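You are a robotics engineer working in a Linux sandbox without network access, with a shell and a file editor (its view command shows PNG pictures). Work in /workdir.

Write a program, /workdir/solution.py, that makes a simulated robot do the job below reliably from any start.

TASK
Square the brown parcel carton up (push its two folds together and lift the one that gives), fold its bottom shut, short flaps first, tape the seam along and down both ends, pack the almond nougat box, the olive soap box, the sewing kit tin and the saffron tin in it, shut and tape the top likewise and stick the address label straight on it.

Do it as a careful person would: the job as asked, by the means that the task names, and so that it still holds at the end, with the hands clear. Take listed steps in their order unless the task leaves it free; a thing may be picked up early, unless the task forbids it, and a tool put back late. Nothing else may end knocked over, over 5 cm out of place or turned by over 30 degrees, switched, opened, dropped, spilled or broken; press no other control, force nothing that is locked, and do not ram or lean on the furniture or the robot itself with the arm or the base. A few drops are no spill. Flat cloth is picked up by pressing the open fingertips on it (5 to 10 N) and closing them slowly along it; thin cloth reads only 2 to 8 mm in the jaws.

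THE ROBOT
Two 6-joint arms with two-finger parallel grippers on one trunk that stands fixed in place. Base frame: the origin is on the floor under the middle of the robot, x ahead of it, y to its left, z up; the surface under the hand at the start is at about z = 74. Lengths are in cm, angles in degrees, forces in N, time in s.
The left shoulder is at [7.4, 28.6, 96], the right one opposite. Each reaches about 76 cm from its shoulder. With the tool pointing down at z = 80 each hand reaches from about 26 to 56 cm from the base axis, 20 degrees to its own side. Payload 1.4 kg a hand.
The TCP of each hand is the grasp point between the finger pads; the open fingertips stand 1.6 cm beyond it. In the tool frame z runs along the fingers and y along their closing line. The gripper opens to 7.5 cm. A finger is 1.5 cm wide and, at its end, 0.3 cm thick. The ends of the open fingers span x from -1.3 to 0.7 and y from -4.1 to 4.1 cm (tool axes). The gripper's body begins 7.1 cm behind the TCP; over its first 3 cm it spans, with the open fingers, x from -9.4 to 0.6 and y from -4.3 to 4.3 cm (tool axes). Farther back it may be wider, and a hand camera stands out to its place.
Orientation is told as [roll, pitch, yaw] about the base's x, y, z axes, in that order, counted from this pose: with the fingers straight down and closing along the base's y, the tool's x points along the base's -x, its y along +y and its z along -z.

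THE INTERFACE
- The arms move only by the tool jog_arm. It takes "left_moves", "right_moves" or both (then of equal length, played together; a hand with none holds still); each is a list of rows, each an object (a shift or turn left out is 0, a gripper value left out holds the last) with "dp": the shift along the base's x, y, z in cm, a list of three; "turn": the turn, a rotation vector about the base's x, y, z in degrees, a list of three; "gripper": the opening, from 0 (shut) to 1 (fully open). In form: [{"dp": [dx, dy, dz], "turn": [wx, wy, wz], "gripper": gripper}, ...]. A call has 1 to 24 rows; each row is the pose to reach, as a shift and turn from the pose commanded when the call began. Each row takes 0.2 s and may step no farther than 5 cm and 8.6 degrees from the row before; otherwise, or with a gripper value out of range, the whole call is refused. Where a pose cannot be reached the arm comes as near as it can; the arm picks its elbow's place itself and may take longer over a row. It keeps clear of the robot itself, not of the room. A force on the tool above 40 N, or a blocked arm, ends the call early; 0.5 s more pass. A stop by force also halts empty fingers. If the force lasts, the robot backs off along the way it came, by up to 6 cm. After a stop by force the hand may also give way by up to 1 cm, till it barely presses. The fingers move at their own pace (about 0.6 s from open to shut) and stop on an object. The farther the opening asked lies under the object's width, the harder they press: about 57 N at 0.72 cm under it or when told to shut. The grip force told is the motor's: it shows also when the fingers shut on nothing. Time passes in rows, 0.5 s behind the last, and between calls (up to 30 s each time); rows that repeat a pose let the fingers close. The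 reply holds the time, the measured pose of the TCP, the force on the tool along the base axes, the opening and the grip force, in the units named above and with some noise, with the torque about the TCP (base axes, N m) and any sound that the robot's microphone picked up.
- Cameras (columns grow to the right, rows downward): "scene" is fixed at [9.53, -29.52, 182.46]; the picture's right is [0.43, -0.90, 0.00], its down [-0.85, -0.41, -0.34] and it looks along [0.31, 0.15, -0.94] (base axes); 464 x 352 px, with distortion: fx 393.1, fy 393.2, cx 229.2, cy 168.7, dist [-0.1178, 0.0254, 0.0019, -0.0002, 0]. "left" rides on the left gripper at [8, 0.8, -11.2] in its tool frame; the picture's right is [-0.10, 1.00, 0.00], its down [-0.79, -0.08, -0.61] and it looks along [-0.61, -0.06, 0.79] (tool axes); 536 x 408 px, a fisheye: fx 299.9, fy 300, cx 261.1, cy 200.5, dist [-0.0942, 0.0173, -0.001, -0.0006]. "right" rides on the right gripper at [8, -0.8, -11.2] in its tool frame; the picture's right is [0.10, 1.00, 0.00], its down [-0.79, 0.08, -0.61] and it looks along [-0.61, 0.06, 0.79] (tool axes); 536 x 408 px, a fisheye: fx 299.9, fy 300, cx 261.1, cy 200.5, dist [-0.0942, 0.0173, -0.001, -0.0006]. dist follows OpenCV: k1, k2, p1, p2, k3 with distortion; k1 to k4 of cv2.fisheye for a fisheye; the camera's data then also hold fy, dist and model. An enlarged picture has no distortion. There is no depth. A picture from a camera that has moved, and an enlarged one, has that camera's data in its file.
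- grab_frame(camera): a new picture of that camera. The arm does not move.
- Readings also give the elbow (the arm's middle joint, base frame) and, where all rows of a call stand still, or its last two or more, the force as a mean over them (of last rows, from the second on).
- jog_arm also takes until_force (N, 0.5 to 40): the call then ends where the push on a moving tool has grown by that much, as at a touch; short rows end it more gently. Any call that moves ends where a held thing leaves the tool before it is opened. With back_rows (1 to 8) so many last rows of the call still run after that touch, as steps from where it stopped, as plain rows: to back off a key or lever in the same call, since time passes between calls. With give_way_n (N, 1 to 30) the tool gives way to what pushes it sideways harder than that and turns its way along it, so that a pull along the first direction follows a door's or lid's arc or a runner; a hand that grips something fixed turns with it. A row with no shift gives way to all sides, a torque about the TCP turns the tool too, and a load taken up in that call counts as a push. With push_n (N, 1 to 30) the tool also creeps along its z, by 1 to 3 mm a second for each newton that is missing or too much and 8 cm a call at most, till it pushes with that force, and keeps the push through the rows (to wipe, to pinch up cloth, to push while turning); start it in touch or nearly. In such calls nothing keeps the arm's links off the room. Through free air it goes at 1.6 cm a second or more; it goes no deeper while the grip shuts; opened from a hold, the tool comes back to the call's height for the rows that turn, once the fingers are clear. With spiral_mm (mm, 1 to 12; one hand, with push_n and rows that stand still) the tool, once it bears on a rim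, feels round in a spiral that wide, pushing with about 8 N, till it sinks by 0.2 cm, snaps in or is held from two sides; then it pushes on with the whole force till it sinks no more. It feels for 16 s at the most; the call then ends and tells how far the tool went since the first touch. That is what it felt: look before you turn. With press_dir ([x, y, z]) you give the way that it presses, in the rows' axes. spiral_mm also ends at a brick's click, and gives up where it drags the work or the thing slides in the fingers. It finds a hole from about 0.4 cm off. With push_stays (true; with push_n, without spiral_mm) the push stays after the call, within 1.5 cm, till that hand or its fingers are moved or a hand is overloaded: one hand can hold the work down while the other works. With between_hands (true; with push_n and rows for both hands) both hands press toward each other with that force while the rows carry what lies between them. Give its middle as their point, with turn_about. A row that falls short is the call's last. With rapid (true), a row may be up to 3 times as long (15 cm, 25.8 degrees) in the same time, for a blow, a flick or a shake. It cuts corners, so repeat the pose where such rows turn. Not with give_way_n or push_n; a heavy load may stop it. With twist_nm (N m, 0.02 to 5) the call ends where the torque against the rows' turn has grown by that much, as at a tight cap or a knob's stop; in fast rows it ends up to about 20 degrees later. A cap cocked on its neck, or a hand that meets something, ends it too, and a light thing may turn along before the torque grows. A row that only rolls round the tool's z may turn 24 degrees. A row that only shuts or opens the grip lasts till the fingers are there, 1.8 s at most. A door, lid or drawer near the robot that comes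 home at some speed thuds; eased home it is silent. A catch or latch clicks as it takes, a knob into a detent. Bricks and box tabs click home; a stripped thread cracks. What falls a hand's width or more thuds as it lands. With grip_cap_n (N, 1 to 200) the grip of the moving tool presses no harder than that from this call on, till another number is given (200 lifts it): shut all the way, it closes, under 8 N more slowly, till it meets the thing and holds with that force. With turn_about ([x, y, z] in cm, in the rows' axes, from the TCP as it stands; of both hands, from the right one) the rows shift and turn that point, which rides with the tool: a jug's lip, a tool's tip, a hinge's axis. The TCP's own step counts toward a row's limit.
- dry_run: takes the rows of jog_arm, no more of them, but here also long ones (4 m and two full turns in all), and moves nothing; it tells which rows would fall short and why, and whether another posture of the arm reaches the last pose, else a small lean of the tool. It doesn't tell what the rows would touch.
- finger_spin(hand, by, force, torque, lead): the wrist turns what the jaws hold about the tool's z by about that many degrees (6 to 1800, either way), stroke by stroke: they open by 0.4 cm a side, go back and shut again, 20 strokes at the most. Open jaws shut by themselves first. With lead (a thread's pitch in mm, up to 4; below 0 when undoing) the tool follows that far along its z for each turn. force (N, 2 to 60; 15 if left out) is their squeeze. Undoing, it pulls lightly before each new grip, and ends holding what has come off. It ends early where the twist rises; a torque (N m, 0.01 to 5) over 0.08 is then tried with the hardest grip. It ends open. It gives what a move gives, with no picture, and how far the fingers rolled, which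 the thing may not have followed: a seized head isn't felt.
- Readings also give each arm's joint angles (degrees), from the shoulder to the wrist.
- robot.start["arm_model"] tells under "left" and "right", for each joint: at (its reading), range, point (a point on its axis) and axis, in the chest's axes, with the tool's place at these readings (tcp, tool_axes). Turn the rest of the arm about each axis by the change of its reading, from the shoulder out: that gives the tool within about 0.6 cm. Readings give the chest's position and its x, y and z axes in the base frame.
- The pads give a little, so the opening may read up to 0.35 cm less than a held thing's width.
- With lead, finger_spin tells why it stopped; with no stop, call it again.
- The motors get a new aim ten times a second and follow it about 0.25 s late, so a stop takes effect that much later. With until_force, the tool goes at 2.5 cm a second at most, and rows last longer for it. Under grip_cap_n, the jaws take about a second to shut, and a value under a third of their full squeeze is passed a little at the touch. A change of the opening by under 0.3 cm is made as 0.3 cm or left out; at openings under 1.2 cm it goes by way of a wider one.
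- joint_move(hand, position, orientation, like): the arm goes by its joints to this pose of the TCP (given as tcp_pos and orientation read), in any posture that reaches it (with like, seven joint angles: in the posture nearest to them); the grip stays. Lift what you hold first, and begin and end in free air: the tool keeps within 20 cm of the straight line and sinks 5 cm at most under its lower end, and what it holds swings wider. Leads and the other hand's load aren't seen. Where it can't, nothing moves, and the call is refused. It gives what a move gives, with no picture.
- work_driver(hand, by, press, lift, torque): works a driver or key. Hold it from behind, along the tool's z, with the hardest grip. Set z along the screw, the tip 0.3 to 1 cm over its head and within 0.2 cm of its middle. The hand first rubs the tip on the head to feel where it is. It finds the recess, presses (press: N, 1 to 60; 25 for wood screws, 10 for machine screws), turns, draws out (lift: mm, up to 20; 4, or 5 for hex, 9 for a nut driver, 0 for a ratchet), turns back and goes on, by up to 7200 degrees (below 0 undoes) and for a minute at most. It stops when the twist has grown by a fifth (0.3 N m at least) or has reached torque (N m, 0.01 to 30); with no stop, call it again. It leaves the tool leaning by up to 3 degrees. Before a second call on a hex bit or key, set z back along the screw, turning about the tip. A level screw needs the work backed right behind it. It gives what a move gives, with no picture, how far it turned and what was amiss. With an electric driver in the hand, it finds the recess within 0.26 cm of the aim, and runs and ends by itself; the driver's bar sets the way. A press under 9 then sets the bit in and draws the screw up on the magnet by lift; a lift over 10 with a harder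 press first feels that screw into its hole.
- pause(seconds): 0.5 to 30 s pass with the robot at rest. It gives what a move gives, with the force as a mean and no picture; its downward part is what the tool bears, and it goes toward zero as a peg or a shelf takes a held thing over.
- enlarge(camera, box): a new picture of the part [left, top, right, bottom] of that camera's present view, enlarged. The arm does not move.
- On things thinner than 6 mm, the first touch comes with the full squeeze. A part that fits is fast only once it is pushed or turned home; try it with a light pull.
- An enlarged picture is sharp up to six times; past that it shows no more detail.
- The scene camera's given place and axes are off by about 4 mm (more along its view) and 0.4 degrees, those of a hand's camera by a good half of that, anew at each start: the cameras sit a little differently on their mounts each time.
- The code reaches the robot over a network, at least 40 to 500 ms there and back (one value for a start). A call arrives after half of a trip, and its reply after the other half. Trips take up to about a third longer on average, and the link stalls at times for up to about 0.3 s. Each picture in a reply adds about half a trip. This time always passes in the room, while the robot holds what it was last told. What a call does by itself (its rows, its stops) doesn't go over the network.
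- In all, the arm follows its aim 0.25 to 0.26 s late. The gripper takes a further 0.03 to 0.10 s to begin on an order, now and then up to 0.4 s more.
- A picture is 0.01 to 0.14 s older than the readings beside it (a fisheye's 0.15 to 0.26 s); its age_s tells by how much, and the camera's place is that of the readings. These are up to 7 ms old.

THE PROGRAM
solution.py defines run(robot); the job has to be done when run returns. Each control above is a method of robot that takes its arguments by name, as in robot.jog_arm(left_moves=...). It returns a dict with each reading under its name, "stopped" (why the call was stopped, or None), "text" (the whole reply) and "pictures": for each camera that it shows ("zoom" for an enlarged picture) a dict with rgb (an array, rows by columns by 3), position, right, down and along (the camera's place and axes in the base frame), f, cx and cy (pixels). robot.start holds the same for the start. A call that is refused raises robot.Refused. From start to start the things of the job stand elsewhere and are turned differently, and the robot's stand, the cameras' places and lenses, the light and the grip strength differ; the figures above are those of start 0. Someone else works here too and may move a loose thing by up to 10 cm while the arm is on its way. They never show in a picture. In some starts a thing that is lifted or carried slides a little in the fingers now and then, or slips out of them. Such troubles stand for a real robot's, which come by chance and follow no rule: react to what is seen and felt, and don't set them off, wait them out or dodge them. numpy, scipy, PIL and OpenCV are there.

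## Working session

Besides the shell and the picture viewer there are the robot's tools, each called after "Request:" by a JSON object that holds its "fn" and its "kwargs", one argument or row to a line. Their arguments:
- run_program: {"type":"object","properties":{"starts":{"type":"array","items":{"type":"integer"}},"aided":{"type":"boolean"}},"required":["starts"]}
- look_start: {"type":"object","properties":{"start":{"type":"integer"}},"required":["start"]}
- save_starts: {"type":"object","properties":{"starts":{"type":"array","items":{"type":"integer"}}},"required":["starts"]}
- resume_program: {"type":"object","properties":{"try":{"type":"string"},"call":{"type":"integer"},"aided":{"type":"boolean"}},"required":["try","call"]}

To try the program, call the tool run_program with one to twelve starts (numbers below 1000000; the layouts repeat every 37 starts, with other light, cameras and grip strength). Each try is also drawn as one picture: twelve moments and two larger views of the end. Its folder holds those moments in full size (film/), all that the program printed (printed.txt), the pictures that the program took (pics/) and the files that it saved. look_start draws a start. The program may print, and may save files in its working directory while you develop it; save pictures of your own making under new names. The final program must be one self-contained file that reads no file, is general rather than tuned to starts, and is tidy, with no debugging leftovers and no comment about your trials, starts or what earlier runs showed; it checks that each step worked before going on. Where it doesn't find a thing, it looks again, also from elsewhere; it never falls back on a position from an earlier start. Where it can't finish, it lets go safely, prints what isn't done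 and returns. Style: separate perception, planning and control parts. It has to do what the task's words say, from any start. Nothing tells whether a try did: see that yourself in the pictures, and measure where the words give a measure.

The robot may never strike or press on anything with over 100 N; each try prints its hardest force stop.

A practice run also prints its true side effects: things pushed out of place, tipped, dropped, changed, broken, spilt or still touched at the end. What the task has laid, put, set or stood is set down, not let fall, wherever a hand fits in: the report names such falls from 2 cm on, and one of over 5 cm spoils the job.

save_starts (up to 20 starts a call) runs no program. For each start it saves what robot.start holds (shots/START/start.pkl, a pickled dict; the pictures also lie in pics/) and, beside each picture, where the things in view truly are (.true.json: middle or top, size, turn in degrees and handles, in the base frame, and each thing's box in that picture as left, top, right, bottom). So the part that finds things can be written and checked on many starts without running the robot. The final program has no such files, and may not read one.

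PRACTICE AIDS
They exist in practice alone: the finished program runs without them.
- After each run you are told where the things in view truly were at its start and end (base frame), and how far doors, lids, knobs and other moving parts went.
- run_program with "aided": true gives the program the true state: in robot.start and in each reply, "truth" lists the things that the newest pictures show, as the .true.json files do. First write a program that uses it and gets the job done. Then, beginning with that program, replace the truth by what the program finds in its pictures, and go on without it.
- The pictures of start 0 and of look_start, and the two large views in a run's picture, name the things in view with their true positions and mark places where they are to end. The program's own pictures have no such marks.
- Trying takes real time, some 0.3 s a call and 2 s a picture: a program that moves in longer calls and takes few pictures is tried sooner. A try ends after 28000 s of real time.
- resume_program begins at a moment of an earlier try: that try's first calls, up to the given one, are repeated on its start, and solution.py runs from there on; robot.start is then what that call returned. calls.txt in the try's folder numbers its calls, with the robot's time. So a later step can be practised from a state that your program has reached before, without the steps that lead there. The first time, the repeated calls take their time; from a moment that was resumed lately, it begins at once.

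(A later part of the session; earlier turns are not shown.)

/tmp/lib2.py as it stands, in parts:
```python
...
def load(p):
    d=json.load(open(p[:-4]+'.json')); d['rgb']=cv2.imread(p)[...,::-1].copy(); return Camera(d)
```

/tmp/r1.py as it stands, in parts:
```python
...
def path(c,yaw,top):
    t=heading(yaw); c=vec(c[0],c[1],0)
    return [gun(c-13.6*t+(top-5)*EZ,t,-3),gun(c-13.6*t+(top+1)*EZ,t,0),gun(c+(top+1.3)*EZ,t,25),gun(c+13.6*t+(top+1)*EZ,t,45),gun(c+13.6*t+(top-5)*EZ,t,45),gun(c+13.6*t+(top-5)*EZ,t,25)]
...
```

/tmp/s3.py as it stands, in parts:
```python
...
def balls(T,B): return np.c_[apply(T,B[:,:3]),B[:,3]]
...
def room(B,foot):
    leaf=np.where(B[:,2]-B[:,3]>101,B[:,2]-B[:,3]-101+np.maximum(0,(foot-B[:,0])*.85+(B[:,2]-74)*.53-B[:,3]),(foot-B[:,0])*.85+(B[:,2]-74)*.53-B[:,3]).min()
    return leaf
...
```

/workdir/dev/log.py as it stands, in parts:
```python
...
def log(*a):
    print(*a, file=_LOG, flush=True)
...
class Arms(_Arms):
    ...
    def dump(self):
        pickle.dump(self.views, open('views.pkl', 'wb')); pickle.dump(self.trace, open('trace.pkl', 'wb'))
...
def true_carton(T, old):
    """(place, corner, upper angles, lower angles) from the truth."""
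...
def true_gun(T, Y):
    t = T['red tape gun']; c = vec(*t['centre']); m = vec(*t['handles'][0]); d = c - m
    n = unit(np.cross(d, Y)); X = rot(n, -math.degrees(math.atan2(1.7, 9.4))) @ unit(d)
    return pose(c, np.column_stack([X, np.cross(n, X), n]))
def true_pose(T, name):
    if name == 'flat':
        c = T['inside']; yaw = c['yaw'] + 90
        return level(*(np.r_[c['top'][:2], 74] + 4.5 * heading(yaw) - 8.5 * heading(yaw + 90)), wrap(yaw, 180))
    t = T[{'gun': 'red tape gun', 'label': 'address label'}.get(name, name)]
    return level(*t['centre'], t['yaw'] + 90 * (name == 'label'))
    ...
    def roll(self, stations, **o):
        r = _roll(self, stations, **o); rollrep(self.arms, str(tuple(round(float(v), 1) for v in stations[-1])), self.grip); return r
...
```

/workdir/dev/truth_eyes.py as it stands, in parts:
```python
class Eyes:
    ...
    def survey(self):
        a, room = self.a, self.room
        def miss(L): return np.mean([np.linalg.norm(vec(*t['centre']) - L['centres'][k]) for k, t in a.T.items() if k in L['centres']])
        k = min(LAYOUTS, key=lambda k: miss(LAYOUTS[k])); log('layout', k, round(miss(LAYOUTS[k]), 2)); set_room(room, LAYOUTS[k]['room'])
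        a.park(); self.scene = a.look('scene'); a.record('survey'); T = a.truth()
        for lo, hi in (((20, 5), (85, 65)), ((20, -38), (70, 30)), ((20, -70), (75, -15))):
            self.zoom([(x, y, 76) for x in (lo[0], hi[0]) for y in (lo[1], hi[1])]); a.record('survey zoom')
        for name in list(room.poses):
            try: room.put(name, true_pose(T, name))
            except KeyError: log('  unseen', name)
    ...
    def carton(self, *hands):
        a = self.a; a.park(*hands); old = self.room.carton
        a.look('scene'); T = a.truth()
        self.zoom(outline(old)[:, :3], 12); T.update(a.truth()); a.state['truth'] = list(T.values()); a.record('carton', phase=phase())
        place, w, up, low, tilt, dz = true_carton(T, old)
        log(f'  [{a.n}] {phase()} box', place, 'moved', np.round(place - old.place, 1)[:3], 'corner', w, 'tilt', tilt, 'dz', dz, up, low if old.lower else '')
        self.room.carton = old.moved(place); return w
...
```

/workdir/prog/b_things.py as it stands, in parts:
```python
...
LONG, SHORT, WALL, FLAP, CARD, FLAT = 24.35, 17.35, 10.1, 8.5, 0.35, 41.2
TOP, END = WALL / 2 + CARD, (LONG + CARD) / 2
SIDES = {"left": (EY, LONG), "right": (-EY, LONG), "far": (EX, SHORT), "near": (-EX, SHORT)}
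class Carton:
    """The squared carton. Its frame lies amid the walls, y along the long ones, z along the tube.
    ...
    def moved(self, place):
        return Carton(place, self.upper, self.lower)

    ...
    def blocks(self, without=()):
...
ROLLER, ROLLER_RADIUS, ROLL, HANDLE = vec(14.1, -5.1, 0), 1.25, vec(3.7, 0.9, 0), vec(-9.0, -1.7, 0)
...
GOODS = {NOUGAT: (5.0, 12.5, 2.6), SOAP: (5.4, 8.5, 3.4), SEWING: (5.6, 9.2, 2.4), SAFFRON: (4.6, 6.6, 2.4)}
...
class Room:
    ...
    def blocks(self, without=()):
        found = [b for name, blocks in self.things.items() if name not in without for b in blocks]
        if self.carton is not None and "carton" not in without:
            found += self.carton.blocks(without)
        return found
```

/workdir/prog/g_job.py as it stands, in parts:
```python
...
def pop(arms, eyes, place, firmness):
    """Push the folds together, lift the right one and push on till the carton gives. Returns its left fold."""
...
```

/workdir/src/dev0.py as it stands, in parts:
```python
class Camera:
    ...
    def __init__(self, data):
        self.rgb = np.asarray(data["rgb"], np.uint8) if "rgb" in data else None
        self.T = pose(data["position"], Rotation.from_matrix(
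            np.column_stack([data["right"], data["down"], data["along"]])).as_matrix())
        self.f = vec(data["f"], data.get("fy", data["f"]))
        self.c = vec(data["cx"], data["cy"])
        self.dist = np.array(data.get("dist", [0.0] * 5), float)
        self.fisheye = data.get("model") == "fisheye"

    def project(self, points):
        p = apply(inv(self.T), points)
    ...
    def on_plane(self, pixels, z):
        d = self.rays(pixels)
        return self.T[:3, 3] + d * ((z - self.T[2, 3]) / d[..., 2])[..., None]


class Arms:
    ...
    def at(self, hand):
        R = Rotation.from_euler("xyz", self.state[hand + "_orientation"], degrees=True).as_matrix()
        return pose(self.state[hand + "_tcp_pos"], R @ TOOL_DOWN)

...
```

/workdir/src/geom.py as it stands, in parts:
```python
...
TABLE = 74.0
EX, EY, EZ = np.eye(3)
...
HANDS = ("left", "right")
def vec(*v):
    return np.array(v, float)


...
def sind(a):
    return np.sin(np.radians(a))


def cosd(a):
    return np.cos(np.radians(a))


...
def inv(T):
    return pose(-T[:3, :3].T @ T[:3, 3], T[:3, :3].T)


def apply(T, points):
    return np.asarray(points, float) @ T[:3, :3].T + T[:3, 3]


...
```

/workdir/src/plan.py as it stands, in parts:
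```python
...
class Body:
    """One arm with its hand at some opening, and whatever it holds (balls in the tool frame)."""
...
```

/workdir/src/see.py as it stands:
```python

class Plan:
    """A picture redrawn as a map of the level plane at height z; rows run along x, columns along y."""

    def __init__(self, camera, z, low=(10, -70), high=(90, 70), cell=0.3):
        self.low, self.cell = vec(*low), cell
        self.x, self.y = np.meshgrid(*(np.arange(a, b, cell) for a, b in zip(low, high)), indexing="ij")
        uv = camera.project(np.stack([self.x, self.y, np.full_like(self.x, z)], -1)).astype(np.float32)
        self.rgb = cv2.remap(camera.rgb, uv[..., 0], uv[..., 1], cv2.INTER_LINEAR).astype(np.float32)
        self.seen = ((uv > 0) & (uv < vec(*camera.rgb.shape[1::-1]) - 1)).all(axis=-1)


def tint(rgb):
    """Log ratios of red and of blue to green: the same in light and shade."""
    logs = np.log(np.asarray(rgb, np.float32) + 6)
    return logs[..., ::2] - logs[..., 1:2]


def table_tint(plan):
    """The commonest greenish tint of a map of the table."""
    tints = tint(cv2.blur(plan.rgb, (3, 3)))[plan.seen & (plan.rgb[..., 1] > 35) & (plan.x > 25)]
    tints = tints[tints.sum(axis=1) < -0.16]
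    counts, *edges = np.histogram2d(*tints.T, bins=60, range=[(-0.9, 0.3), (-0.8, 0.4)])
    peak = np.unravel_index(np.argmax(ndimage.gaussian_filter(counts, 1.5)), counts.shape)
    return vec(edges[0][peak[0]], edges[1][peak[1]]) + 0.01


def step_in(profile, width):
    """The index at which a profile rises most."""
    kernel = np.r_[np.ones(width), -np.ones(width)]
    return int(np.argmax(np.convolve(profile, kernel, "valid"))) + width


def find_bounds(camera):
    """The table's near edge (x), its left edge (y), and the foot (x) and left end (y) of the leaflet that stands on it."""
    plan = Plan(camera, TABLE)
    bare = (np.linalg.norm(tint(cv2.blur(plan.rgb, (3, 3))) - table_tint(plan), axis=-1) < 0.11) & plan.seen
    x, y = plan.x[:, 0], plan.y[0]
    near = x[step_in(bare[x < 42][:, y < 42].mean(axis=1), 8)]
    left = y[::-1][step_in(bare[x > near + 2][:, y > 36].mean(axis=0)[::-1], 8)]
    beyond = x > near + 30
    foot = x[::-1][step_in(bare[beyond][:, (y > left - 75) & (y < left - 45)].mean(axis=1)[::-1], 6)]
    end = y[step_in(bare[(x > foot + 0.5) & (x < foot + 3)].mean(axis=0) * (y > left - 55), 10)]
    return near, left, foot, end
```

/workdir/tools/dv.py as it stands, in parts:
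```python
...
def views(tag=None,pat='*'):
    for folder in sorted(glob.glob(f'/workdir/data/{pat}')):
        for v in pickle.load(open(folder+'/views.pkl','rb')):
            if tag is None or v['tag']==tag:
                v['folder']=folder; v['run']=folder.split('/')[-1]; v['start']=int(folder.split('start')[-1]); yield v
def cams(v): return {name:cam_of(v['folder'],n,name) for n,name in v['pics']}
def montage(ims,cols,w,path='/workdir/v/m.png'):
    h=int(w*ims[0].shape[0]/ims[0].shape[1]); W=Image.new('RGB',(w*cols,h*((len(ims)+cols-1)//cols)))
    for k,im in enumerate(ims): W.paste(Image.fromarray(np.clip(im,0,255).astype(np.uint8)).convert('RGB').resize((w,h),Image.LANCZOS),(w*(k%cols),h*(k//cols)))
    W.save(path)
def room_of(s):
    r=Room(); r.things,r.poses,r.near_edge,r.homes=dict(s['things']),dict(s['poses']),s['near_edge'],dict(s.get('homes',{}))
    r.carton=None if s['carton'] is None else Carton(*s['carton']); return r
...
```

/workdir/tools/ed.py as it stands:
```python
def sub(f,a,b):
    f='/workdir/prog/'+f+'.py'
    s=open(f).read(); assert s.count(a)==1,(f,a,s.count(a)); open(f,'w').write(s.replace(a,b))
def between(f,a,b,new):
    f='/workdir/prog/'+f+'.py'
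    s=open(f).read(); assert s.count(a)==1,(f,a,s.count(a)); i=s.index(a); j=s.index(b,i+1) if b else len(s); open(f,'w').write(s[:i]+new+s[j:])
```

View /workdir/v/m.png

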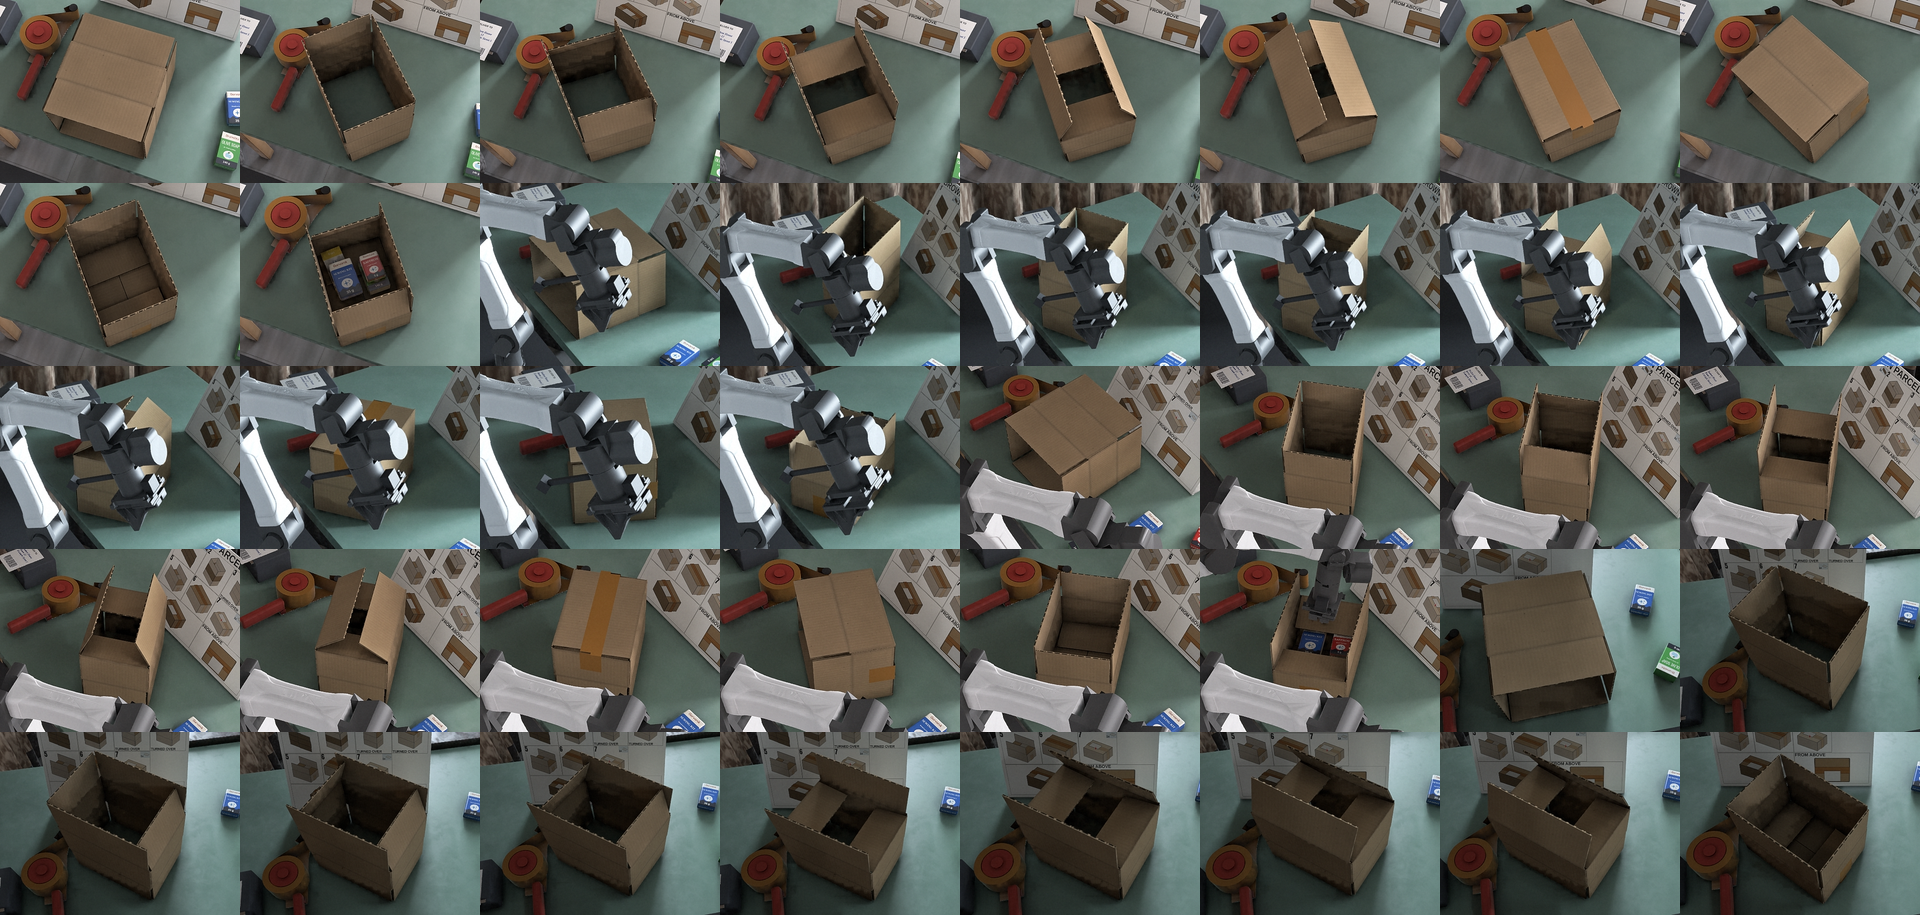

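```bash
cd /workdir; export OMP_NUM_THREADS=1 OPENBLAS_NUM_THREADS=1; cat > /tmp/a.py <<'E'
exec(open('/workdir/tools/dv.py').read())
import matplotlib; matplotlib.use('Agg'); import matplotlib.pyplot as plt
def ref(cam):
    p=Plan(cam,TABLE,(22,-60),(70,48),0.4); t=table_tint(p); tt=tint(cv2.blur(p.rgb,(3,3)))
    m=(np.linalg.norm(tt-t,axis=-1)<0.07)&p.seen; return t,np.median(p.rgb[m].sum(-1))
def samp(cam,P):
    uv=cam.project(P).astype(np.float32); ok=((uv>2)&(uv<vec(*cam.rgb.shape[1::-1])-3)).all(-1)
    if not ok.any(): return np.zeros((0,3))
    return cv2.remap(cv2.blur(cam.rgb,(3,3)),uv[ok][None,:,0],uv[ok][None,:,1],cv2.INTER_LINEAR)[0].astype(float)
rng=np.random.default_rng(0); D={}
def add(k,cam,P,r):
    c=samp(cam,P); D.setdefault(k,[]).append(np.c_[tint(c)-r[0],np.log((c.sum(-1)+1)/r[1])])
U=lambda n,*h: rng.uniform(-1,1,(n,3))*h
refs=[]
for v in views():
    if v['tag'] not in('carton','survey zoom','close','flat'): continue
    C=cams(v); cam=C.get('zoom') or list(C.values())[0]; T=v['truth']; room=room_of(v['room'])
    try: r=ref(C.get('scene',cam))
    except Exception as e: continue
    refs.append((v['start'],v.get('hand','s'),*r[0],r[1]))
    if v['tag']=='carton' and v['start'] not in(9,33):
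        c=room.carton.moved(true_carton(T,room.carton)[0])
        for B,h in c.blocks()[:3:2]+c.blocks()[6::3]: add('card',cam,apply(B,U(5,0,h[1]-2,h[2]-1)),r)
        if v['phase'].startswith('tape'): add('tape',cam,apply(c.T,U(60,0.8,9,0)+(0,0,TOP+.3)),r)
    if v['tag'] in('close','survey zoom'):
        for k in GOODS:
            if k in T and T[k]['centre'][1]<-15 and v.get('name',k)==k and v['tag']!='close': add(k,cam,apply(true_pose(T,k),U(90,GOODS[k][0]/2-.7,GOODS[k][1]/2-.7,0)+(0,0,GOODS[k][2]/2)),r)
        if 'red tape gun' in T and v['tag']!='close':
            G=true_pose(T,'gun'); add('handle',cam,apply(G,U(30,4,.4,0)+HANDLE+(0,0,1)),r); a=rng.uniform(0,360,30); add('roll',cam,apply(G,ROLL+np.c_[4.6*cosd(a),4.6*sind(a),0*a+2.4]),r)
        if 'address label' in T and v['tag']!='close': add('label',cam,apply(true_pose(T,'label'),U(30,4.5,3,0)),r)
        if v['tag']!='close': add('table',cam,U(100,12,50,0)+(42,0,74),r)
fig,ax=plt.subplots(2,6,figsize=(19,7),sharex=True,sharey=True)
for a,(k,d) in zip(ax.flat,D.items()):
    d=np.vstack(d); a.scatter(d[:,0],d[:,1],c=d[:,2],s=3,vmin=-2,vmax=1,cmap='jet'); a.set_title(k); a.grid(); a.set_xlim(-1.2,2); a.set_ylim(-1.6,1.2)
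plt.tight_layout(); plt.savefig('v/m.png',dpi=90)
R={}
for s,h,*t in refs: R.setdefault((s,h),[]).append(t)
for k,t in R.items(): print(k,np.median(t,0),np.std(t,0),end=';')
E
python3 /tmp/a.py 2>&1 | tail -5 | cut -c1-3000
```

```text
Traceback (most recent call last):
  File "/tmp/a.py", line 2, in <module>
    import matplotlib; matplotlib.use('Agg'); import matplotlib.pyplot as plt
    ^^^^^^^^^^^^^^^^^
ModuleNotFoundError: No module named 'matplotlib'
```

```bash
cd /workdir; export OMP_NUM_THREADS=1 OPENBLAS_NUM_THREADS=1; cat >> tools/dv.py <<'E'
def scatter(d,title,xr=(-1.2,2),yr=(-1.6,1.2),S=360):
    im=np.full((S,S,3),255,np.uint8); px=lambda x,y:(int((x-xr[0])/(xr[1]-xr[0])*S),int(S-(y-yr[0])/(yr[1]-yr[0])*S))
    for g in np.arange(-3,3,0.5):
        c=(0,0,0) if g==0 else (210,210,210); cv2.line(im,px(g,-9),px(g,9),c); cv2.line(im,px(-9,g),px(9,g),c)
    col=cv2.applyColorMap((np.clip((d[:,2]+2)/3,0,1)*255).astype(np.uint8)[None],cv2.COLORMAP_JET)[0][:,::-1]
    for p,c in zip(d,col): cv2.circle(im,px(p[0],p[1]),1,c.tolist(),-1)
    cv2.putText(im,title,(5,18),0,0.6,(0,0,0),1); cv2.rectangle(im,(0,0),(S-1,S-1),(0,0,0)); return im
E
python3 - <<'E'
s=open('/tmp/a.py').read().replace("import matplotlib; matplotlib.use('Agg'); import matplotlib.pyplot as plt\n","")
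i=s.index('fig,ax'); j=s.index('R={}')
open('/tmp/a.py','w').write(s[:i]+"montage([scatter(np.vstack(d),k) for k,d in D.items()],5,360)\n"+s[j:].replace("print(k,np.median(t,0),np.std(t,0),end=';')","print(*k,np.median(t,0).round(2),np.std(t,0)[:2].round(2),end=';')"))
E
python3 /tmp/a.py 2>&1 | tail -5 | tr -s ' ' | cut -c1-3000
```

```text
2 s [ -0.25 -0.03 235. ] [0.01 0. ];2 left [ -0.19 -0.07 275. ] [0.01 0.01];2 right [ -0.19 -0.05 234. ] [0.01 0.01];22 s [ -0.21 -0.05 256. ] [0. 0.01];22 left [ -0.12 -0.13 188.5 ] [0.01 0.02];22 right [ -0.17 -0.09 263. ] [0. 0.];31 s [ -0.13 -0.09 246. ] [0. 0.01];31 left [ -0.13 -0.08 275.5 ] [0. 0.01];31 right [ -0.13 -0.11 238. ] [0. 0.];33 s [ -0.25 -0.03 230. ] [0.01 0. ];33 left [ -0.19 -0.06 239.5 ] [0. 0.01];33 right [ -0.19 -0.05 272. ] [0. 0.];35 s [ -0.21 -0.09 273. ] [0.01 0. ];35 left [ -0.11 -0.11 273. ] [0.01 0. ];35 right [ -0.17 -0.09 281. ] [0.01 0.01];36 s [ -0.23 -0.05 311.5 ] [0. 0.];36 left [ -0.23 -0.01 222.5 ] [0. 0.];36 right [ -0.17 -0.09 213. ] [0. 0.];41 s [ -0.37 0.01 322. ] [0.01 0.01];41 left [ -0.19 -0.07 236. ] [0. 0.01];41 right [ -0.19 -0.05 266.5 ] [0.02 0.01];44 s [ -0.15 -0.06 311.5 ] [0. 0.01];44 left [ -0.15 -0.07 237. ] [0. 0.];44 right [ -0.21 -0.03 258. ] [0.01 0. ];47 s [ -0.15 -0.09 267. ] [0. 0.];47 left [ -0.15 -0.11 210. ] [0. 0.];47 right [ -0.15 -0.09 279. ] [0.01 0. ];53 s [ -0.15 -0.07 228. ] [0. 0.];53 left [ -0.14 -0.09 171.5 ] [0.01 0.02];53 right [ -0.14 -0.07 299. ] [0.01 0. ];54 s [ -0.15 -0.11 297. ] [0.01 0.01];54 left [ -0.12 -0.1 259. ] [0.01 0.01];54 right [ -0.17 -0.07 277. ] [0. 0.];9 s [ -0.23 -0.04 284. ] [0.01 0.01];9 left [ -0.19 -0.05 167.5 ] [0.01 0.01];9 right [ -0.21 -0.03 353.75] [0.01 0.01];
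```

View /workdir/v/m.png

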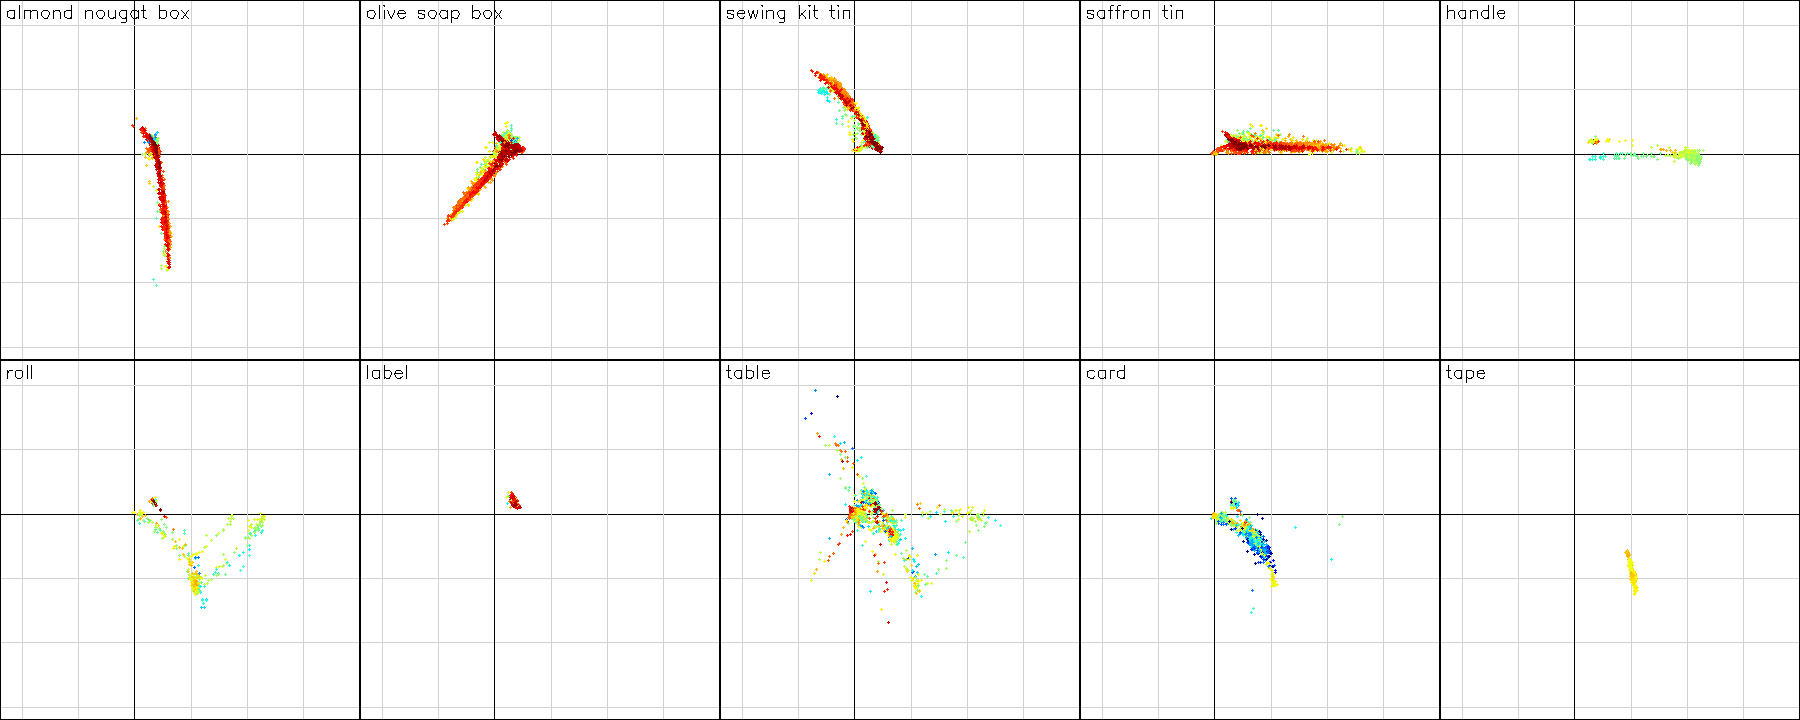

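```bash
cd /workdir; export OMP_NUM_THREADS=1 OPENBLAS_NUM_THREADS=1; python3 - <<'E'
import sys; sys.path.insert(0,'tools')
from ed import *
between('c_see','class Plan:',None,'''def tint(rgb):
    """Log ratios of red and of blue to green: the same in light and shade."""
    logs = np.log(np.asarray(rgb, np.float32) + 4)
    return logs[..., ::2] - logs[..., 1:2]


# Tints, counted from that of grey
PALETTE = dict(table=(-0.18, -0.10), grey=(0, 0), card=(0.20, -0.30), orange=(0.38, -0.70), red=(0.72, -0.07),
               yellow=(0.10, -0.85), green=(-0.48, -0.52), blue=(-0.42, 0.42))


def grey_of(camera):
    """The tint that grey has in this camera, from the commonest greenish tint where the table is."""
    height, width = camera.rgb.shape[:2]
    pixels = np.stack(np.meshgrid(np.arange(0, width, 2), np.arange(0, height, 2)), -1)
    x, y, _ = np.moveaxis(camera.on_plane(pixels, TABLE), -1, 0)
    rgb = cv2.blur(camera.rgb, (3, 3))[::2, ::2]
    tints = tint(rgb)[(rgb[..., 1] > 35) & (x > 22) & (x < 70) & (y > -70) & (y < 50)]
    counts, *edges = np.histogram2d(*tints[tints.sum(axis=1) < -0.16].T, bins=60, range=[(-0.9, 0.3), (-0.8, 0.4)])
    peak = np.unravel_index(np.argmax(ndimage.gaussian_filter(counts, 1.5)), counts.shape)
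    return vec(edges[0][peak[0]], edges[1][peak[1]]) + 0.01 - PALETTE["table"]


class Plan:
    """A picture redrawn as a map of the level plane through middle, and read as colours and edges.

    Rows run along x, columns along y. What lies behind the hiding balls counts for nothing."""

    def __init__(self, camera, middle, half, cell):
        self.eye, self.z, self.cell = camera.T[:3, 3], middle[2], cell
        self.low = vec(*middle[:2]) - half
        self.x, self.y = np.meshgrid(*(np.arange(a, 2 * b - a, cell) for a, b in zip(self.low, middle)), indexing="ij")
        uv = camera.project(np.stack([self.x, self.y, np.full_like(self.x, self.z)], -1)).astype(np.float32)
        fine = np.linalg.norm(np.diff(camera.project([middle, middle + cell * EX, middle + cell * EY]), axis=0), axis=1).min()
        source = cv2.GaussianBlur(camera.rgb.astype(np.float32), (0, 0), max(0.6, 0.4 * fine))
        self.rgb = cv2.remap(source, uv[..., 0], uv[..., 1], cv2.INTER_LINEAR, borderMode=cv2.BORDER_REPLICATE)
        self.seen = ((uv > 1) & (uv < vec(*camera.rgb.shape[1::-1]) - 2)).all(axis=-1)
        self.seen &= cv2.remap(camera.hidden, uv[..., 0], uv[..., 1], cv2.INTER_NEAREST) == 0
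        self.tints, self.light = tint(self.rgb) - camera.grey, self.rgb.mean(axis=-1)
        self.sure = (self.seen * np.clip((self.light - 8) / 18, 0, 1)).astype(np.float32)
        nearness = np.array([-((self.tints - each) ** 2).sum(axis=-1) / 0.025 for each in PALETTE.values()], np.float32)
        shares = np.exp(nearness - nearness.max(axis=0))
        self.colours = dict(zip(PALETTE, shares / shares.sum(axis=0)))
        layers = np.dstack([np.log(self.light + 12), self.tints * self.sure[..., None]]).astype(np.float32)
        slopes = [np.linalg.norm(np.diff(layers, axis=axis), axis=-1) for axis in (0, 1)]
        self.edges = [((np.tanh(slope / 0.07) - 0.35) * seen).astype(np.float32)
                      for slope, seen in zip(slopes, (self.seen[1:], self.seen[:, 1:]))]

    def evidence(self, otherwise=-1.0, **worth):
        """For each cell, how well it suits a thing to which colours are worth so much."""
        return self.sure * sum(worth.get(name, otherwise) * share for name, share in self.colours.items())

    def cells(self, points):
        rays = points - self.eye
        drop = np.minimum(rays[..., 2:], -1.0)
        return (self.eye[:2] + rays[..., :2] * (self.z - self.eye[2]) / drop - self.low) / self.cell

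    def draw(self, faces):
        """A map of the numbers, from 1 on, of these convex faces. Nearer and higher ones lie on top."""
        drawn = np.zeros(self.x.shape, np.uint8)
        middles = faces.mean(axis=1)
        corners = np.round(16 * self.cells(faces)[..., ::-1]).astype(np.int32)
        for k in np.argsort(2 * middles[:, 2] - np.linalg.norm(middles - self.eye, axis=1)):
            cv2.fillConvexPoly(drawn, corners[k], int(k) + 1, shift=4)
        return drawn

    def score(self, faces, evidence, sharpness):
        """The evidence (square cm) that these faces cover, and so much more for each cm of edge that they meet."""
        drawn = self.draw(faces)
        area = float(np.vdot(evidence, (drawn > 0).astype(np.float32))) * self.cell ** 2
        if not sharpness:
            return area
        borders = (drawn[1:] != drawn[:-1], drawn[:, 1:] != drawn[:, :-1])
        return area + sharpness * self.cell * sum(float(edges[border].sum()) for edges, border in zip(self.edges, borders))

    def best_shift(self, faces, evidence, cost):
        """The shift of these faces that covers most evidence, less this cost for each cm, and that score."""
        rows, columns = np.nonzero(self.draw(faces))
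        if not len(rows):
            return np.zeros(2), -np.inf
        stamp = np.zeros((np.ptp(rows) + 1, np.ptp(columns) + 1), np.float32)
        stamp[rows - rows.min(), columns - columns.min()] = self.cell ** 2
        scores = cv2.filter2D(evidence, -1, stamp, anchor=(0, 0), borderType=cv2.BORDER_CONSTANT)
        shifts = np.stack([self.x - self.x[rows.min(), 0], self.y - self.y[0, columns.min()]], -1)
        scores = scores - cost * np.linalg.norm(shifts, axis=-1)
        best = np.unravel_index(np.argmax(scores), scores.shape)
        return shifts[best], scores[best]


def climb(score, values, steps, rounds=4):
    """The values near these that score best; the steps, tried singly and in pairs, are halved in each round."""
    values, best = vec(*values), score(vec(*values))
    single = [move for move in np.diag(vec(*steps)) if move.any()]
    pairs = [a + sign * b for a, b in itertools.combinations(single[:3], 2) for sign in (1, -1)]
    for scale in 0.5 ** np.arange(rounds):
        for sweep in range(8):
            before = best
            for move, sign in itertools.product(single + pairs, (scale, -scale)):
                while (trial := score(values + sign * move)) > best:
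                    values, best = values + sign * move, trial
            if best == before:
                break
    return values, best


def locate(plan, shape, place, turns, evidence, cost):
    """The place (x, y, yaw, ...) anywhere on a map at which a shape covers most evidence."""
    found = []
    for turn in turns:
        turned = vec(*place) + np.eye(len(place))[2] * turn
        shift, score = plan.best_shift(shape(turned), evidence, cost)
        turned[:2] += shift
        found.append((score - cost * abs(turn) / 8, turned))
    return max(found, key=lambda each: each[0])[1]


# --------------------------------------------------------------------------------------
# The carton
# --------------------------------------------------------------------------------------

CORNERS = np.array([(-1.0, -1), (-1, 1), (1, 1), (1, -1)])


def carton_faces(values, tilt, lower):
    """Walls and flaps for the values (x, y, yaw, the tube's corner, the angles of the four upper flaps)."""
    faces = []
    for (out, across), angle in zip(SIDES.values(), values[4:]):
        crease = out * across / 2 + np.outer((-1, 1), (-out[1], out[0], 0)) * (LONG + SHORT - across) / 2
        top, bottom = crease + (WALL / 2 + CARD * abs(out[0])) * EZ, crease - (WALL / 2 + CARD * abs(out[0])) * EZ
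        tips = top + FLAP * (EZ * cosd(angle) - out * sind(angle)), bottom - FLAP * (EZ * cosd(lower) + out * sind(lower))
        faces += [(*top, *tips[0][::-1]), (*top, *bottom[::-1]), (*bottom, *tips[1][::-1])] if lower else \\
            [(*top, *tips[0][::-1]), (*top, *tips[1][::-1])]
    shear = np.array([(sind(values[3]), -cosd(values[3]), 0), (0, 1, 0), (0, 0, 1)])
    return apply(Carton((*values[:3], tilt), 0, lower).T, np.array(faces) @ shear)


def card_evidence(plan):
    return plan.evidence(card=1.0, orange=0.0, yellow=0.0, grey=-0.6)


def find_carton(cameras, carton):
    """The carton as these cameras show it, its tube's corner, and how well that fits (1: fully)."""
    tilt, middle = carton.place[3], carton.T[:3, 3]
    expected = vec(*carton.place[:3], 90, *carton.upper.values())
    coarse, fine = [Plan(cameras[0], middle, 45, 0.8)], []

    def shape(values):
        return carton_faces(values, tilt, carton.lower)

    def scoring(plans, sharpness):
        evidence = [card_evidence(plan) for plan in plans]

        def score(values):
            faces, astray = shape(values), np.abs(values - expected)
            return (sum(plan.score(faces, each, sharpness) for plan, each in zip(plans, evidence))
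                    - 0.5 * astray[3] - 0.08 * np.minimum(astray[4:], 50).sum())
        return score

    values = locate(coarse[0], shape, expected, range(-42, 43, 7), card_evidence(coarse[0]), 3.0)
    shearing = 4.0 * (not carton.lower and carton.upper["left"] < 80)
    values, _ = climb(scoring(coarse, 0), values, (1, 1, 3, shearing, 0, 0, 0, 0), 2)
    covered = [(np.abs(plan.cells(shape(values)) * plan.cell + plan.low - values[:2]).max(axis=(0, 1)) + 5)
               for plan in (Plan(camera, middle, 1, 0.5) for camera in cameras)]
    fine = [Plan(camera, vec(*values[:2], middle[2]), np.minimum(half, 40), 0.2) for camera, half in zip(cameras, covered)]
    score = scoring(fine, 0.7)
    values, _ = climb(score, values, (0.5, 0.5, 1.5, shearing / 2, 6, 6, 6, 6), 2)
    for k in range(4, 8):
        values = max((np.r_[values[:k], angle, values[k + 1:]] for angle in (values[k], *range(-12, 121, 4))), key=score)
    values, _ = climb(score, values, (0.4, 0.4, 1.2, shearing / 2, 4, 4, 4, 4), 3)
    inside = [(plan.draw(shape(values)) > 0, plan) for plan in fine]
    quality = sum(card_evidence(plan)[mask].sum() for mask, plan in inside) / max(sum(plan.sure[mask].sum() for mask, plan in inside), 1)
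    return Carton((*values[:3], tilt), dict(zip(SIDES, np.round(values[4:]).astype(int))), carton.lower), values[3], quality
''')
sub('c_see','''        self.fisheye = data.get("model") == "fisheye"
''','''        self.fisheye = data.get("model") == "fisheye"
        self.hidden, self.grey = np.zeros(self.rgb.shape[:2], np.uint8), np.zeros(2)
''')
sub('c_see','''np.asarray(data["rgb"], np.uint8) if "rgb" in data else None''','''np.asarray(data["rgb"], np.uint8)''')
sub('c_see','''        return self.T[:3, 3] + d * ((z - self.T[2, 3]) / d[..., 2])[..., None]
''','''        return self.T[:3, 3] + d * ((z - self.T[2, 3]) / np.minimum(d[..., 2], -1e-3))[..., None]

    def hide(self, balls, slack=0.7):
        """Mark the part of the picture that these balls cover."""
        depths = apply(inv(self.T), balls[:, :3])[:, 2]
        for centre, depth, radius in zip(self.project(balls[:, :3]), depths, balls[:, 3]):
            if depth > 3:
                cv2.circle(self.hidden, np.round(centre).astype(int).tolist(), int(self.f[0] * (radius + slack) / depth), 1, -1)
''')
E
cat >> tools/dv.py <<'E'
_G={}
def prep(v,name,hide=True):
    C=cams(v); cam=C[name]; key=(v['run'],'scene' if name=='zoom' else name)
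    if key not in _G:
        first=next(w for w in views(None,v['run']) if any(n==key[1] for _,n in w['pics'])); _G[key]=grey_of(cams(first)[key[1]])
    cam.grey=_G[key]
    if hide:
        for h in HANDS:
            if h!=name: cam.hide(Body(h,v['opening'][h]).at(v['at'][h]))
    return cam
def overlay(cam,faces,col=(0,255,255),im=None):
    im=(255*(cam.rgb/255.)**0.7*(1-0.5*cam.hidden[...,None])).astype(np.uint8) if im is None else im
    for f in faces:
        P=np.vstack([np.linspace(a,b,8) for a,b in zip(f,np.roll(f,-1,0))]); cv2.polylines(im,[np.round(cam.project(P)*16).astype(np.int32)],True,col,1,cv2.LINE_AA,4)
    return im
def label(im,s): cv2.putText(im,s,(4,22),0,0.7,(255,255,0),2); return im
E
cat > /tmp/c.py <<'E'
exec(open('/workdir/tools/dv.py').read())
import time
OUT=[]
for pat in sys.argv[1:]:
  for v in views('carton',pat):
    room=room_of(v['room']); cam=prep(v,'zoom'); t=time.time()
    c,corner,q=find_carton([cam],room.carton)
    place,w,up,low,tilt,dz=true_carton(v['truth'],room.carton)
    OUT.append(dict(run=v['run'],n=v['n'],phase=v['phase'].split('/')[0],d=(c.place-place)[:3],corner=(corner,w),up={k:(c.upper[k],up.get(k),room.carton.upper[k]) for k in SIDES},q=q,t=time.time()-t,
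      im=label(overlay(cam,carton_faces(vec(*c.place[:3],corner,*c.upper.values()),c.place[3],c.lower)),f"{v['start']} {v['n']} {q:.2f}")))
pickle.dump(OUT,open(f'/tmp/c_{len(sys.argv)}.pkl','wb'))
E
cat > /tmp/cr.py <<'E'
exec(open('/workdir/tools/dv.py').read())
O=[o for f in glob.glob('/tmp/c_*.pkl') for o in pickle.load(open(f,'rb'))]; bad=[]
for run in sorted({o['run'] for o in O}):
    L=[o for o in O if o['run']==run]; d=np.array([o['d'] for o in L]); m=np.median(d,0)
    print(run[4:],'bias',m,'mad',np.median(np.abs(d-m),0),'q %.2f t %.1f'%(np.median([o['q'] for o in L]),np.mean([o['t'] for o in L])))
    for o in L:
        e=o['d']-m; fl={k[0]:(int(a),b,int(c)) for k,(a,b,c) in o['up'].items() if b is not None and abs(a-b)>12}
        if np.hypot(*e[:2])>0.6 or abs(e[2])>2 or fl or abs(o['corner'][0]-o['corner'][1])>4:
            bad.append(o['im'])
            if run[9:] not in sys.argv[1:]: print('   ',o['n'],o['phase'][:10],e.round(1),'c%.0f/%.0f'%o['corner'],fl,'q%.2f'%o['q'])
            else: bad.pop()
montage(bad[:24],6,310)
E
rm -f /tmp/c_*.pkl; python3 /tmp/c.py '*start[24]*' & python3 /tmp/c.py '*start[35]*' '*start9'; wait; python3 /tmp/cr.py 9 41 33
```

```text
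start2 bias [-0.09 -1.27 -0.29] mad [0.07 0.12 0.33] q 0.89 t 0.4
    25 square_up [ 0.1  1.1 -0.9] c88/94 {} q0.83
    40 stand_at [ 0.1 -0.3  2.1] c85/84 {} q0.91
    50 start_shor [-0.  -0.1  3.3] c84/84 {} q0.90
    61 start_shor [0.3 0.3 3.1] c88/84 {'r': (2, 21, 27)} q0.85
    90 fold_botto [ 0.5 -0.5 -0.3] c90/89 {} q0.95
    102 fold_botto [ 0.1 -0.1 -0.3] c90/89 {'n': (106, 24, 30)} q0.95
    113 fold_long_ [-0.   0.2 -0. ] c90/90 {'l': (4, 88, 95), 'r': (8, 102, 95), 'n': (72, 53, 53)} q0.92
    344 fold_top [ 0.4 -0.5 -0.3] c90/90 {'r': (80, 105, 95)} q0.86
    353 fold_long_ [-0.1  0.1  0.3] c90/90 {'l': (5, 88, 90), 'r': (91, 105, 95), 'n': (75, 52, 53)} q0.88
start22 bias [-0.87  0.77  0.56] mad [0.06 0.16 0.74] q 0.93 t 0.4
    125 slide [ 0.  -0.2  0.8] c90/88 {'l': (27, 94, 95)} q0.93
start31 bias [ 0.64 -0.16  0.45] mad [0.05 0.06 0.48] q 0.84 t 0.3
    25 square_up [-0.  -0.1 -0.7] c94/94 {'f': (23, 0, 0)} q0.90
    39 stand_at [-0.1  0.   3.8] c82/90 {} q0.81
    49 start_shor [-0.1 -0.   2.4] c84/84 {} q0.83
    77 fold_botto [0. 0. 0.] c90/88 {'l': (112, 99, 95)} q0.85
    89 fold_botto [ 0.1  0.  -0. ] c90/90 {'l': (113, 98, 95)} q0.83
    118 slide [ 0.2 -0.1 -1. ] c90/90 {'l': (111, 97, 95)} q0.85
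start33 bias [1.74 1.11 0.88] mad [0.25 0.44 1.03] q 0.87 t 0.4
start35 bias [-0.87  0.19  0.18] mad [0.08 0.06 0.51] q 0.85 t 0.4
    76 fold_botto [-0.  -0.1  0.4] c90/88 {'l': (117, 101, 95)} q0.90
    109 fold_long_ [-0.1 -0.1  0.7] c90/88 {'r': (71, 99, 95)} q0.91
    187 tape_seam [ 0.1 -0.   0.3] c90/88 {'l': (27, 94, 90), 'f': (109, 90, 90)} q0.72
    200 lay_down [-0.2  0.5  0. ] c90/88 {'f': (20, 1, 0), 'n': (16, 1, 0)} q0.92
    298 fold_top [ 0.  -0.1 -1.5] c90/88 {'r': (48, 101, 95)} q0.60
    311 fold_top [-0.1 -0.1 -1. ] c90/88 {'r': (82, 101, 95)} q0.63
    324 fold_top [-0.   0.  -0.4] c90/88 {'r': (63, 101, 95)} q0.69
    333 fold_long_ [-0.1 -0.1 -0.6] c90/88 {'r': (73, 101, 95)} q0.88
    425 slide [-0.1  0.   0.2] c90/88 {'l': (20, 90, 90), 'n': (119, 90, 90)} q0.71
    452 stick_labe [-0.2  0.   0.1] c90/88 {'l': (20, 90, 90)} q0.47
start36 bias [ 1.11 -0.1   1.11] mad [0.33 0.19 3.04] q 0.87 t 0.4
    75 slide [-0.3 -0.2 10.2] c74/70 {} q0.90
    82 slide [  1.2  -0.9 -99.3] c104/72 {'l': (103, 14, 27)} q0.73
    100 fold_botto [ 0.2 -0.1  0.1] c90/86 {} q0.93
    110 fold_botto [ 0.2 -0.1 -0.3] c90/88 {'r': (106, 29, 95)} q0.91
    122 fold_botto [ 0.6 -0.5  3.7] c90/80 {'l': (100, 40, 95)} q0.87
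    129 slide [-0.7 -1.1 13. ] c90/70 {'l': (13, 26, 95), 'r': (100, 19, 95)} q0.75
    136 slide [  4.2   1.2 -99.1] c90/70 {'l': (93, 26, 95), 'r': (-31, 19, 95), 'n': (29, -8, 30)} q0.73
    148 fold_long_ [ 0.8 -0.1 -3. ] c90/89 {} q0.84
    155 slide [-0.6  1.8 10.5] c90/83 {'l': (73, 53, 95), 'r': (8, 22, 95), 'n': (38, -5, 53)} q0.78
    162 slide [-0.6  1.8  9.5] c90/83 {'l': (66, 53, 95), 'n': (39, -5, 53)} q0.76
start44 bias [ 0.4   0.39 -0.01] mad [0.11 0.08 0.59] q 0.84 t 0.4
    56 start_shor [-0.2 -0.1  3. ] c84/85 {} q0.87
    108 fold_long_ [ 0.  -0.   1.2] c90/88 {'r': (85, 103, 95)} q0.88
    192 tape_seam [0.2 0.  0.9] c90/88 {'l': (106, 91, 90), 'f': (104, 90, 90), 'n': (40, 90, 90)} q0.74
    290 start_shor [0.4 0.6 0.2] c90/90 {} q0.54
    430 tape_seam [ 0.1  0.1 -0.4] c90/88 {'f': (109, 90, 90), 'n': (0, 90, 90)} q0.73
    441 slide [-0.  -0.   0.1] c90/88 {'f': (24, 90, 90)} q0.74
    468 stick_labe [-0.1 -0.3 -0.7] c90/88 {'f': (116, 90, 90)} q0.52
start47 bias [ 0.23  1.13 -0.35] mad [0.12 0.19 1.13] q 0.87 t 0.4
    47 start_shor [-0.3 -0.5  0.7] c88/89 {} q0.88
    57 start_shor [0.6 0.5 2. ] c87/87 {} q0.89
    197 tape_seam [0.3 0.2 1.2] c90/88 {'l': (44, 92, 90), 'r': (89, 102, 90)} q0.70
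    211 lay_down [-0.1  0.5 -0.5] c90/88 {'l': (-20, 0, 0), 'f': (-12, 1, 0), 'n': (13, 0, 0)} q0.88
    224 stand_at [ 0.8  0.6 -1.2] c90/88 {} q0.90
    272 fold_top [-0.5 -0.6 -1.1] c90/90 {} q0.72
    292 start_shor [ 0.8  0.5 -0.7] c90/90 {'r': (91, 22, 27)} q0.77
    355 slide [-0.1 -0.2 -1.1] c90/90 {'r': (83, 104, 95)} q0.83
start53 bias [-0.09 -0.    0.62] mad [0.1  0.09 0.35] q 0.82 t 0.3
    100 fold_botto [-0.1  0.   0.4] c90/88 {'r': (70, 101, 95)} q0.93
    110 fold_long_ [-0.1  0.1 -0.1] c90/88 {'r': (78, 101, 95)} q0.94
    189 tape_seam [0.1 0.  0.1] c90/88 {'f': (55, 90, 90)} q0.72
    202 lay_down [ 2.4 -3.8 -1. ] c90/88 {'l': (0, 93, 0), 'r': (-6, 100, 0), 'n': (15, -1, 0)} q0.66
    213 stand_at [-0.1 -0.3 -0.3] c90/88 {'f': (54, 90, 0)} q0.71
    224 stand_at [-0.   0.1 -0.5] c90/88 {'f': (-4, 90, 0)} q0.72
    236 stand_at [-0.  -0.   0.1] c90/88 {'f': (2, 90, 0)} q0.72
    248 stand_at [-0.1  0.3  0.2] c90/88 {'f': (-6, 90, 0)} q0.73
    258 slide [  4.1 -10.3 -91. ] c90/88 {} q0.75
    266 slide [-6.1  0.3 -0.4] c90/88 {'f': (-16, 0, 0)} q0.64
start54 bias [-0.21  1.06 -0.08] mad [0.27 0.26 0.58] q 0.85 t 0.4
    25 square_up [-0.2 -0.1  0.4] c94/94 {'f': (15, 0, 0)} q0.90
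    83 fold_botto [ 1.1  1.4 -0.1] c90/92 {'l': (71, 6, 95), 'r': (126, 58, 95)} q0.87
    108 fold_botto [-31.  -15.5   0.1] c90/90 {} q0.00
    114 slide [34.  24.7  4.6] c90/90 {} q0.43
    124 fold_long_ [-24.9  28.   -9.2] c90/90 {} q0.00
start9 bias [-0.39 -0.72  1.48] mad [0.09 0.1  1.02] q 0.40 t 0.5
```

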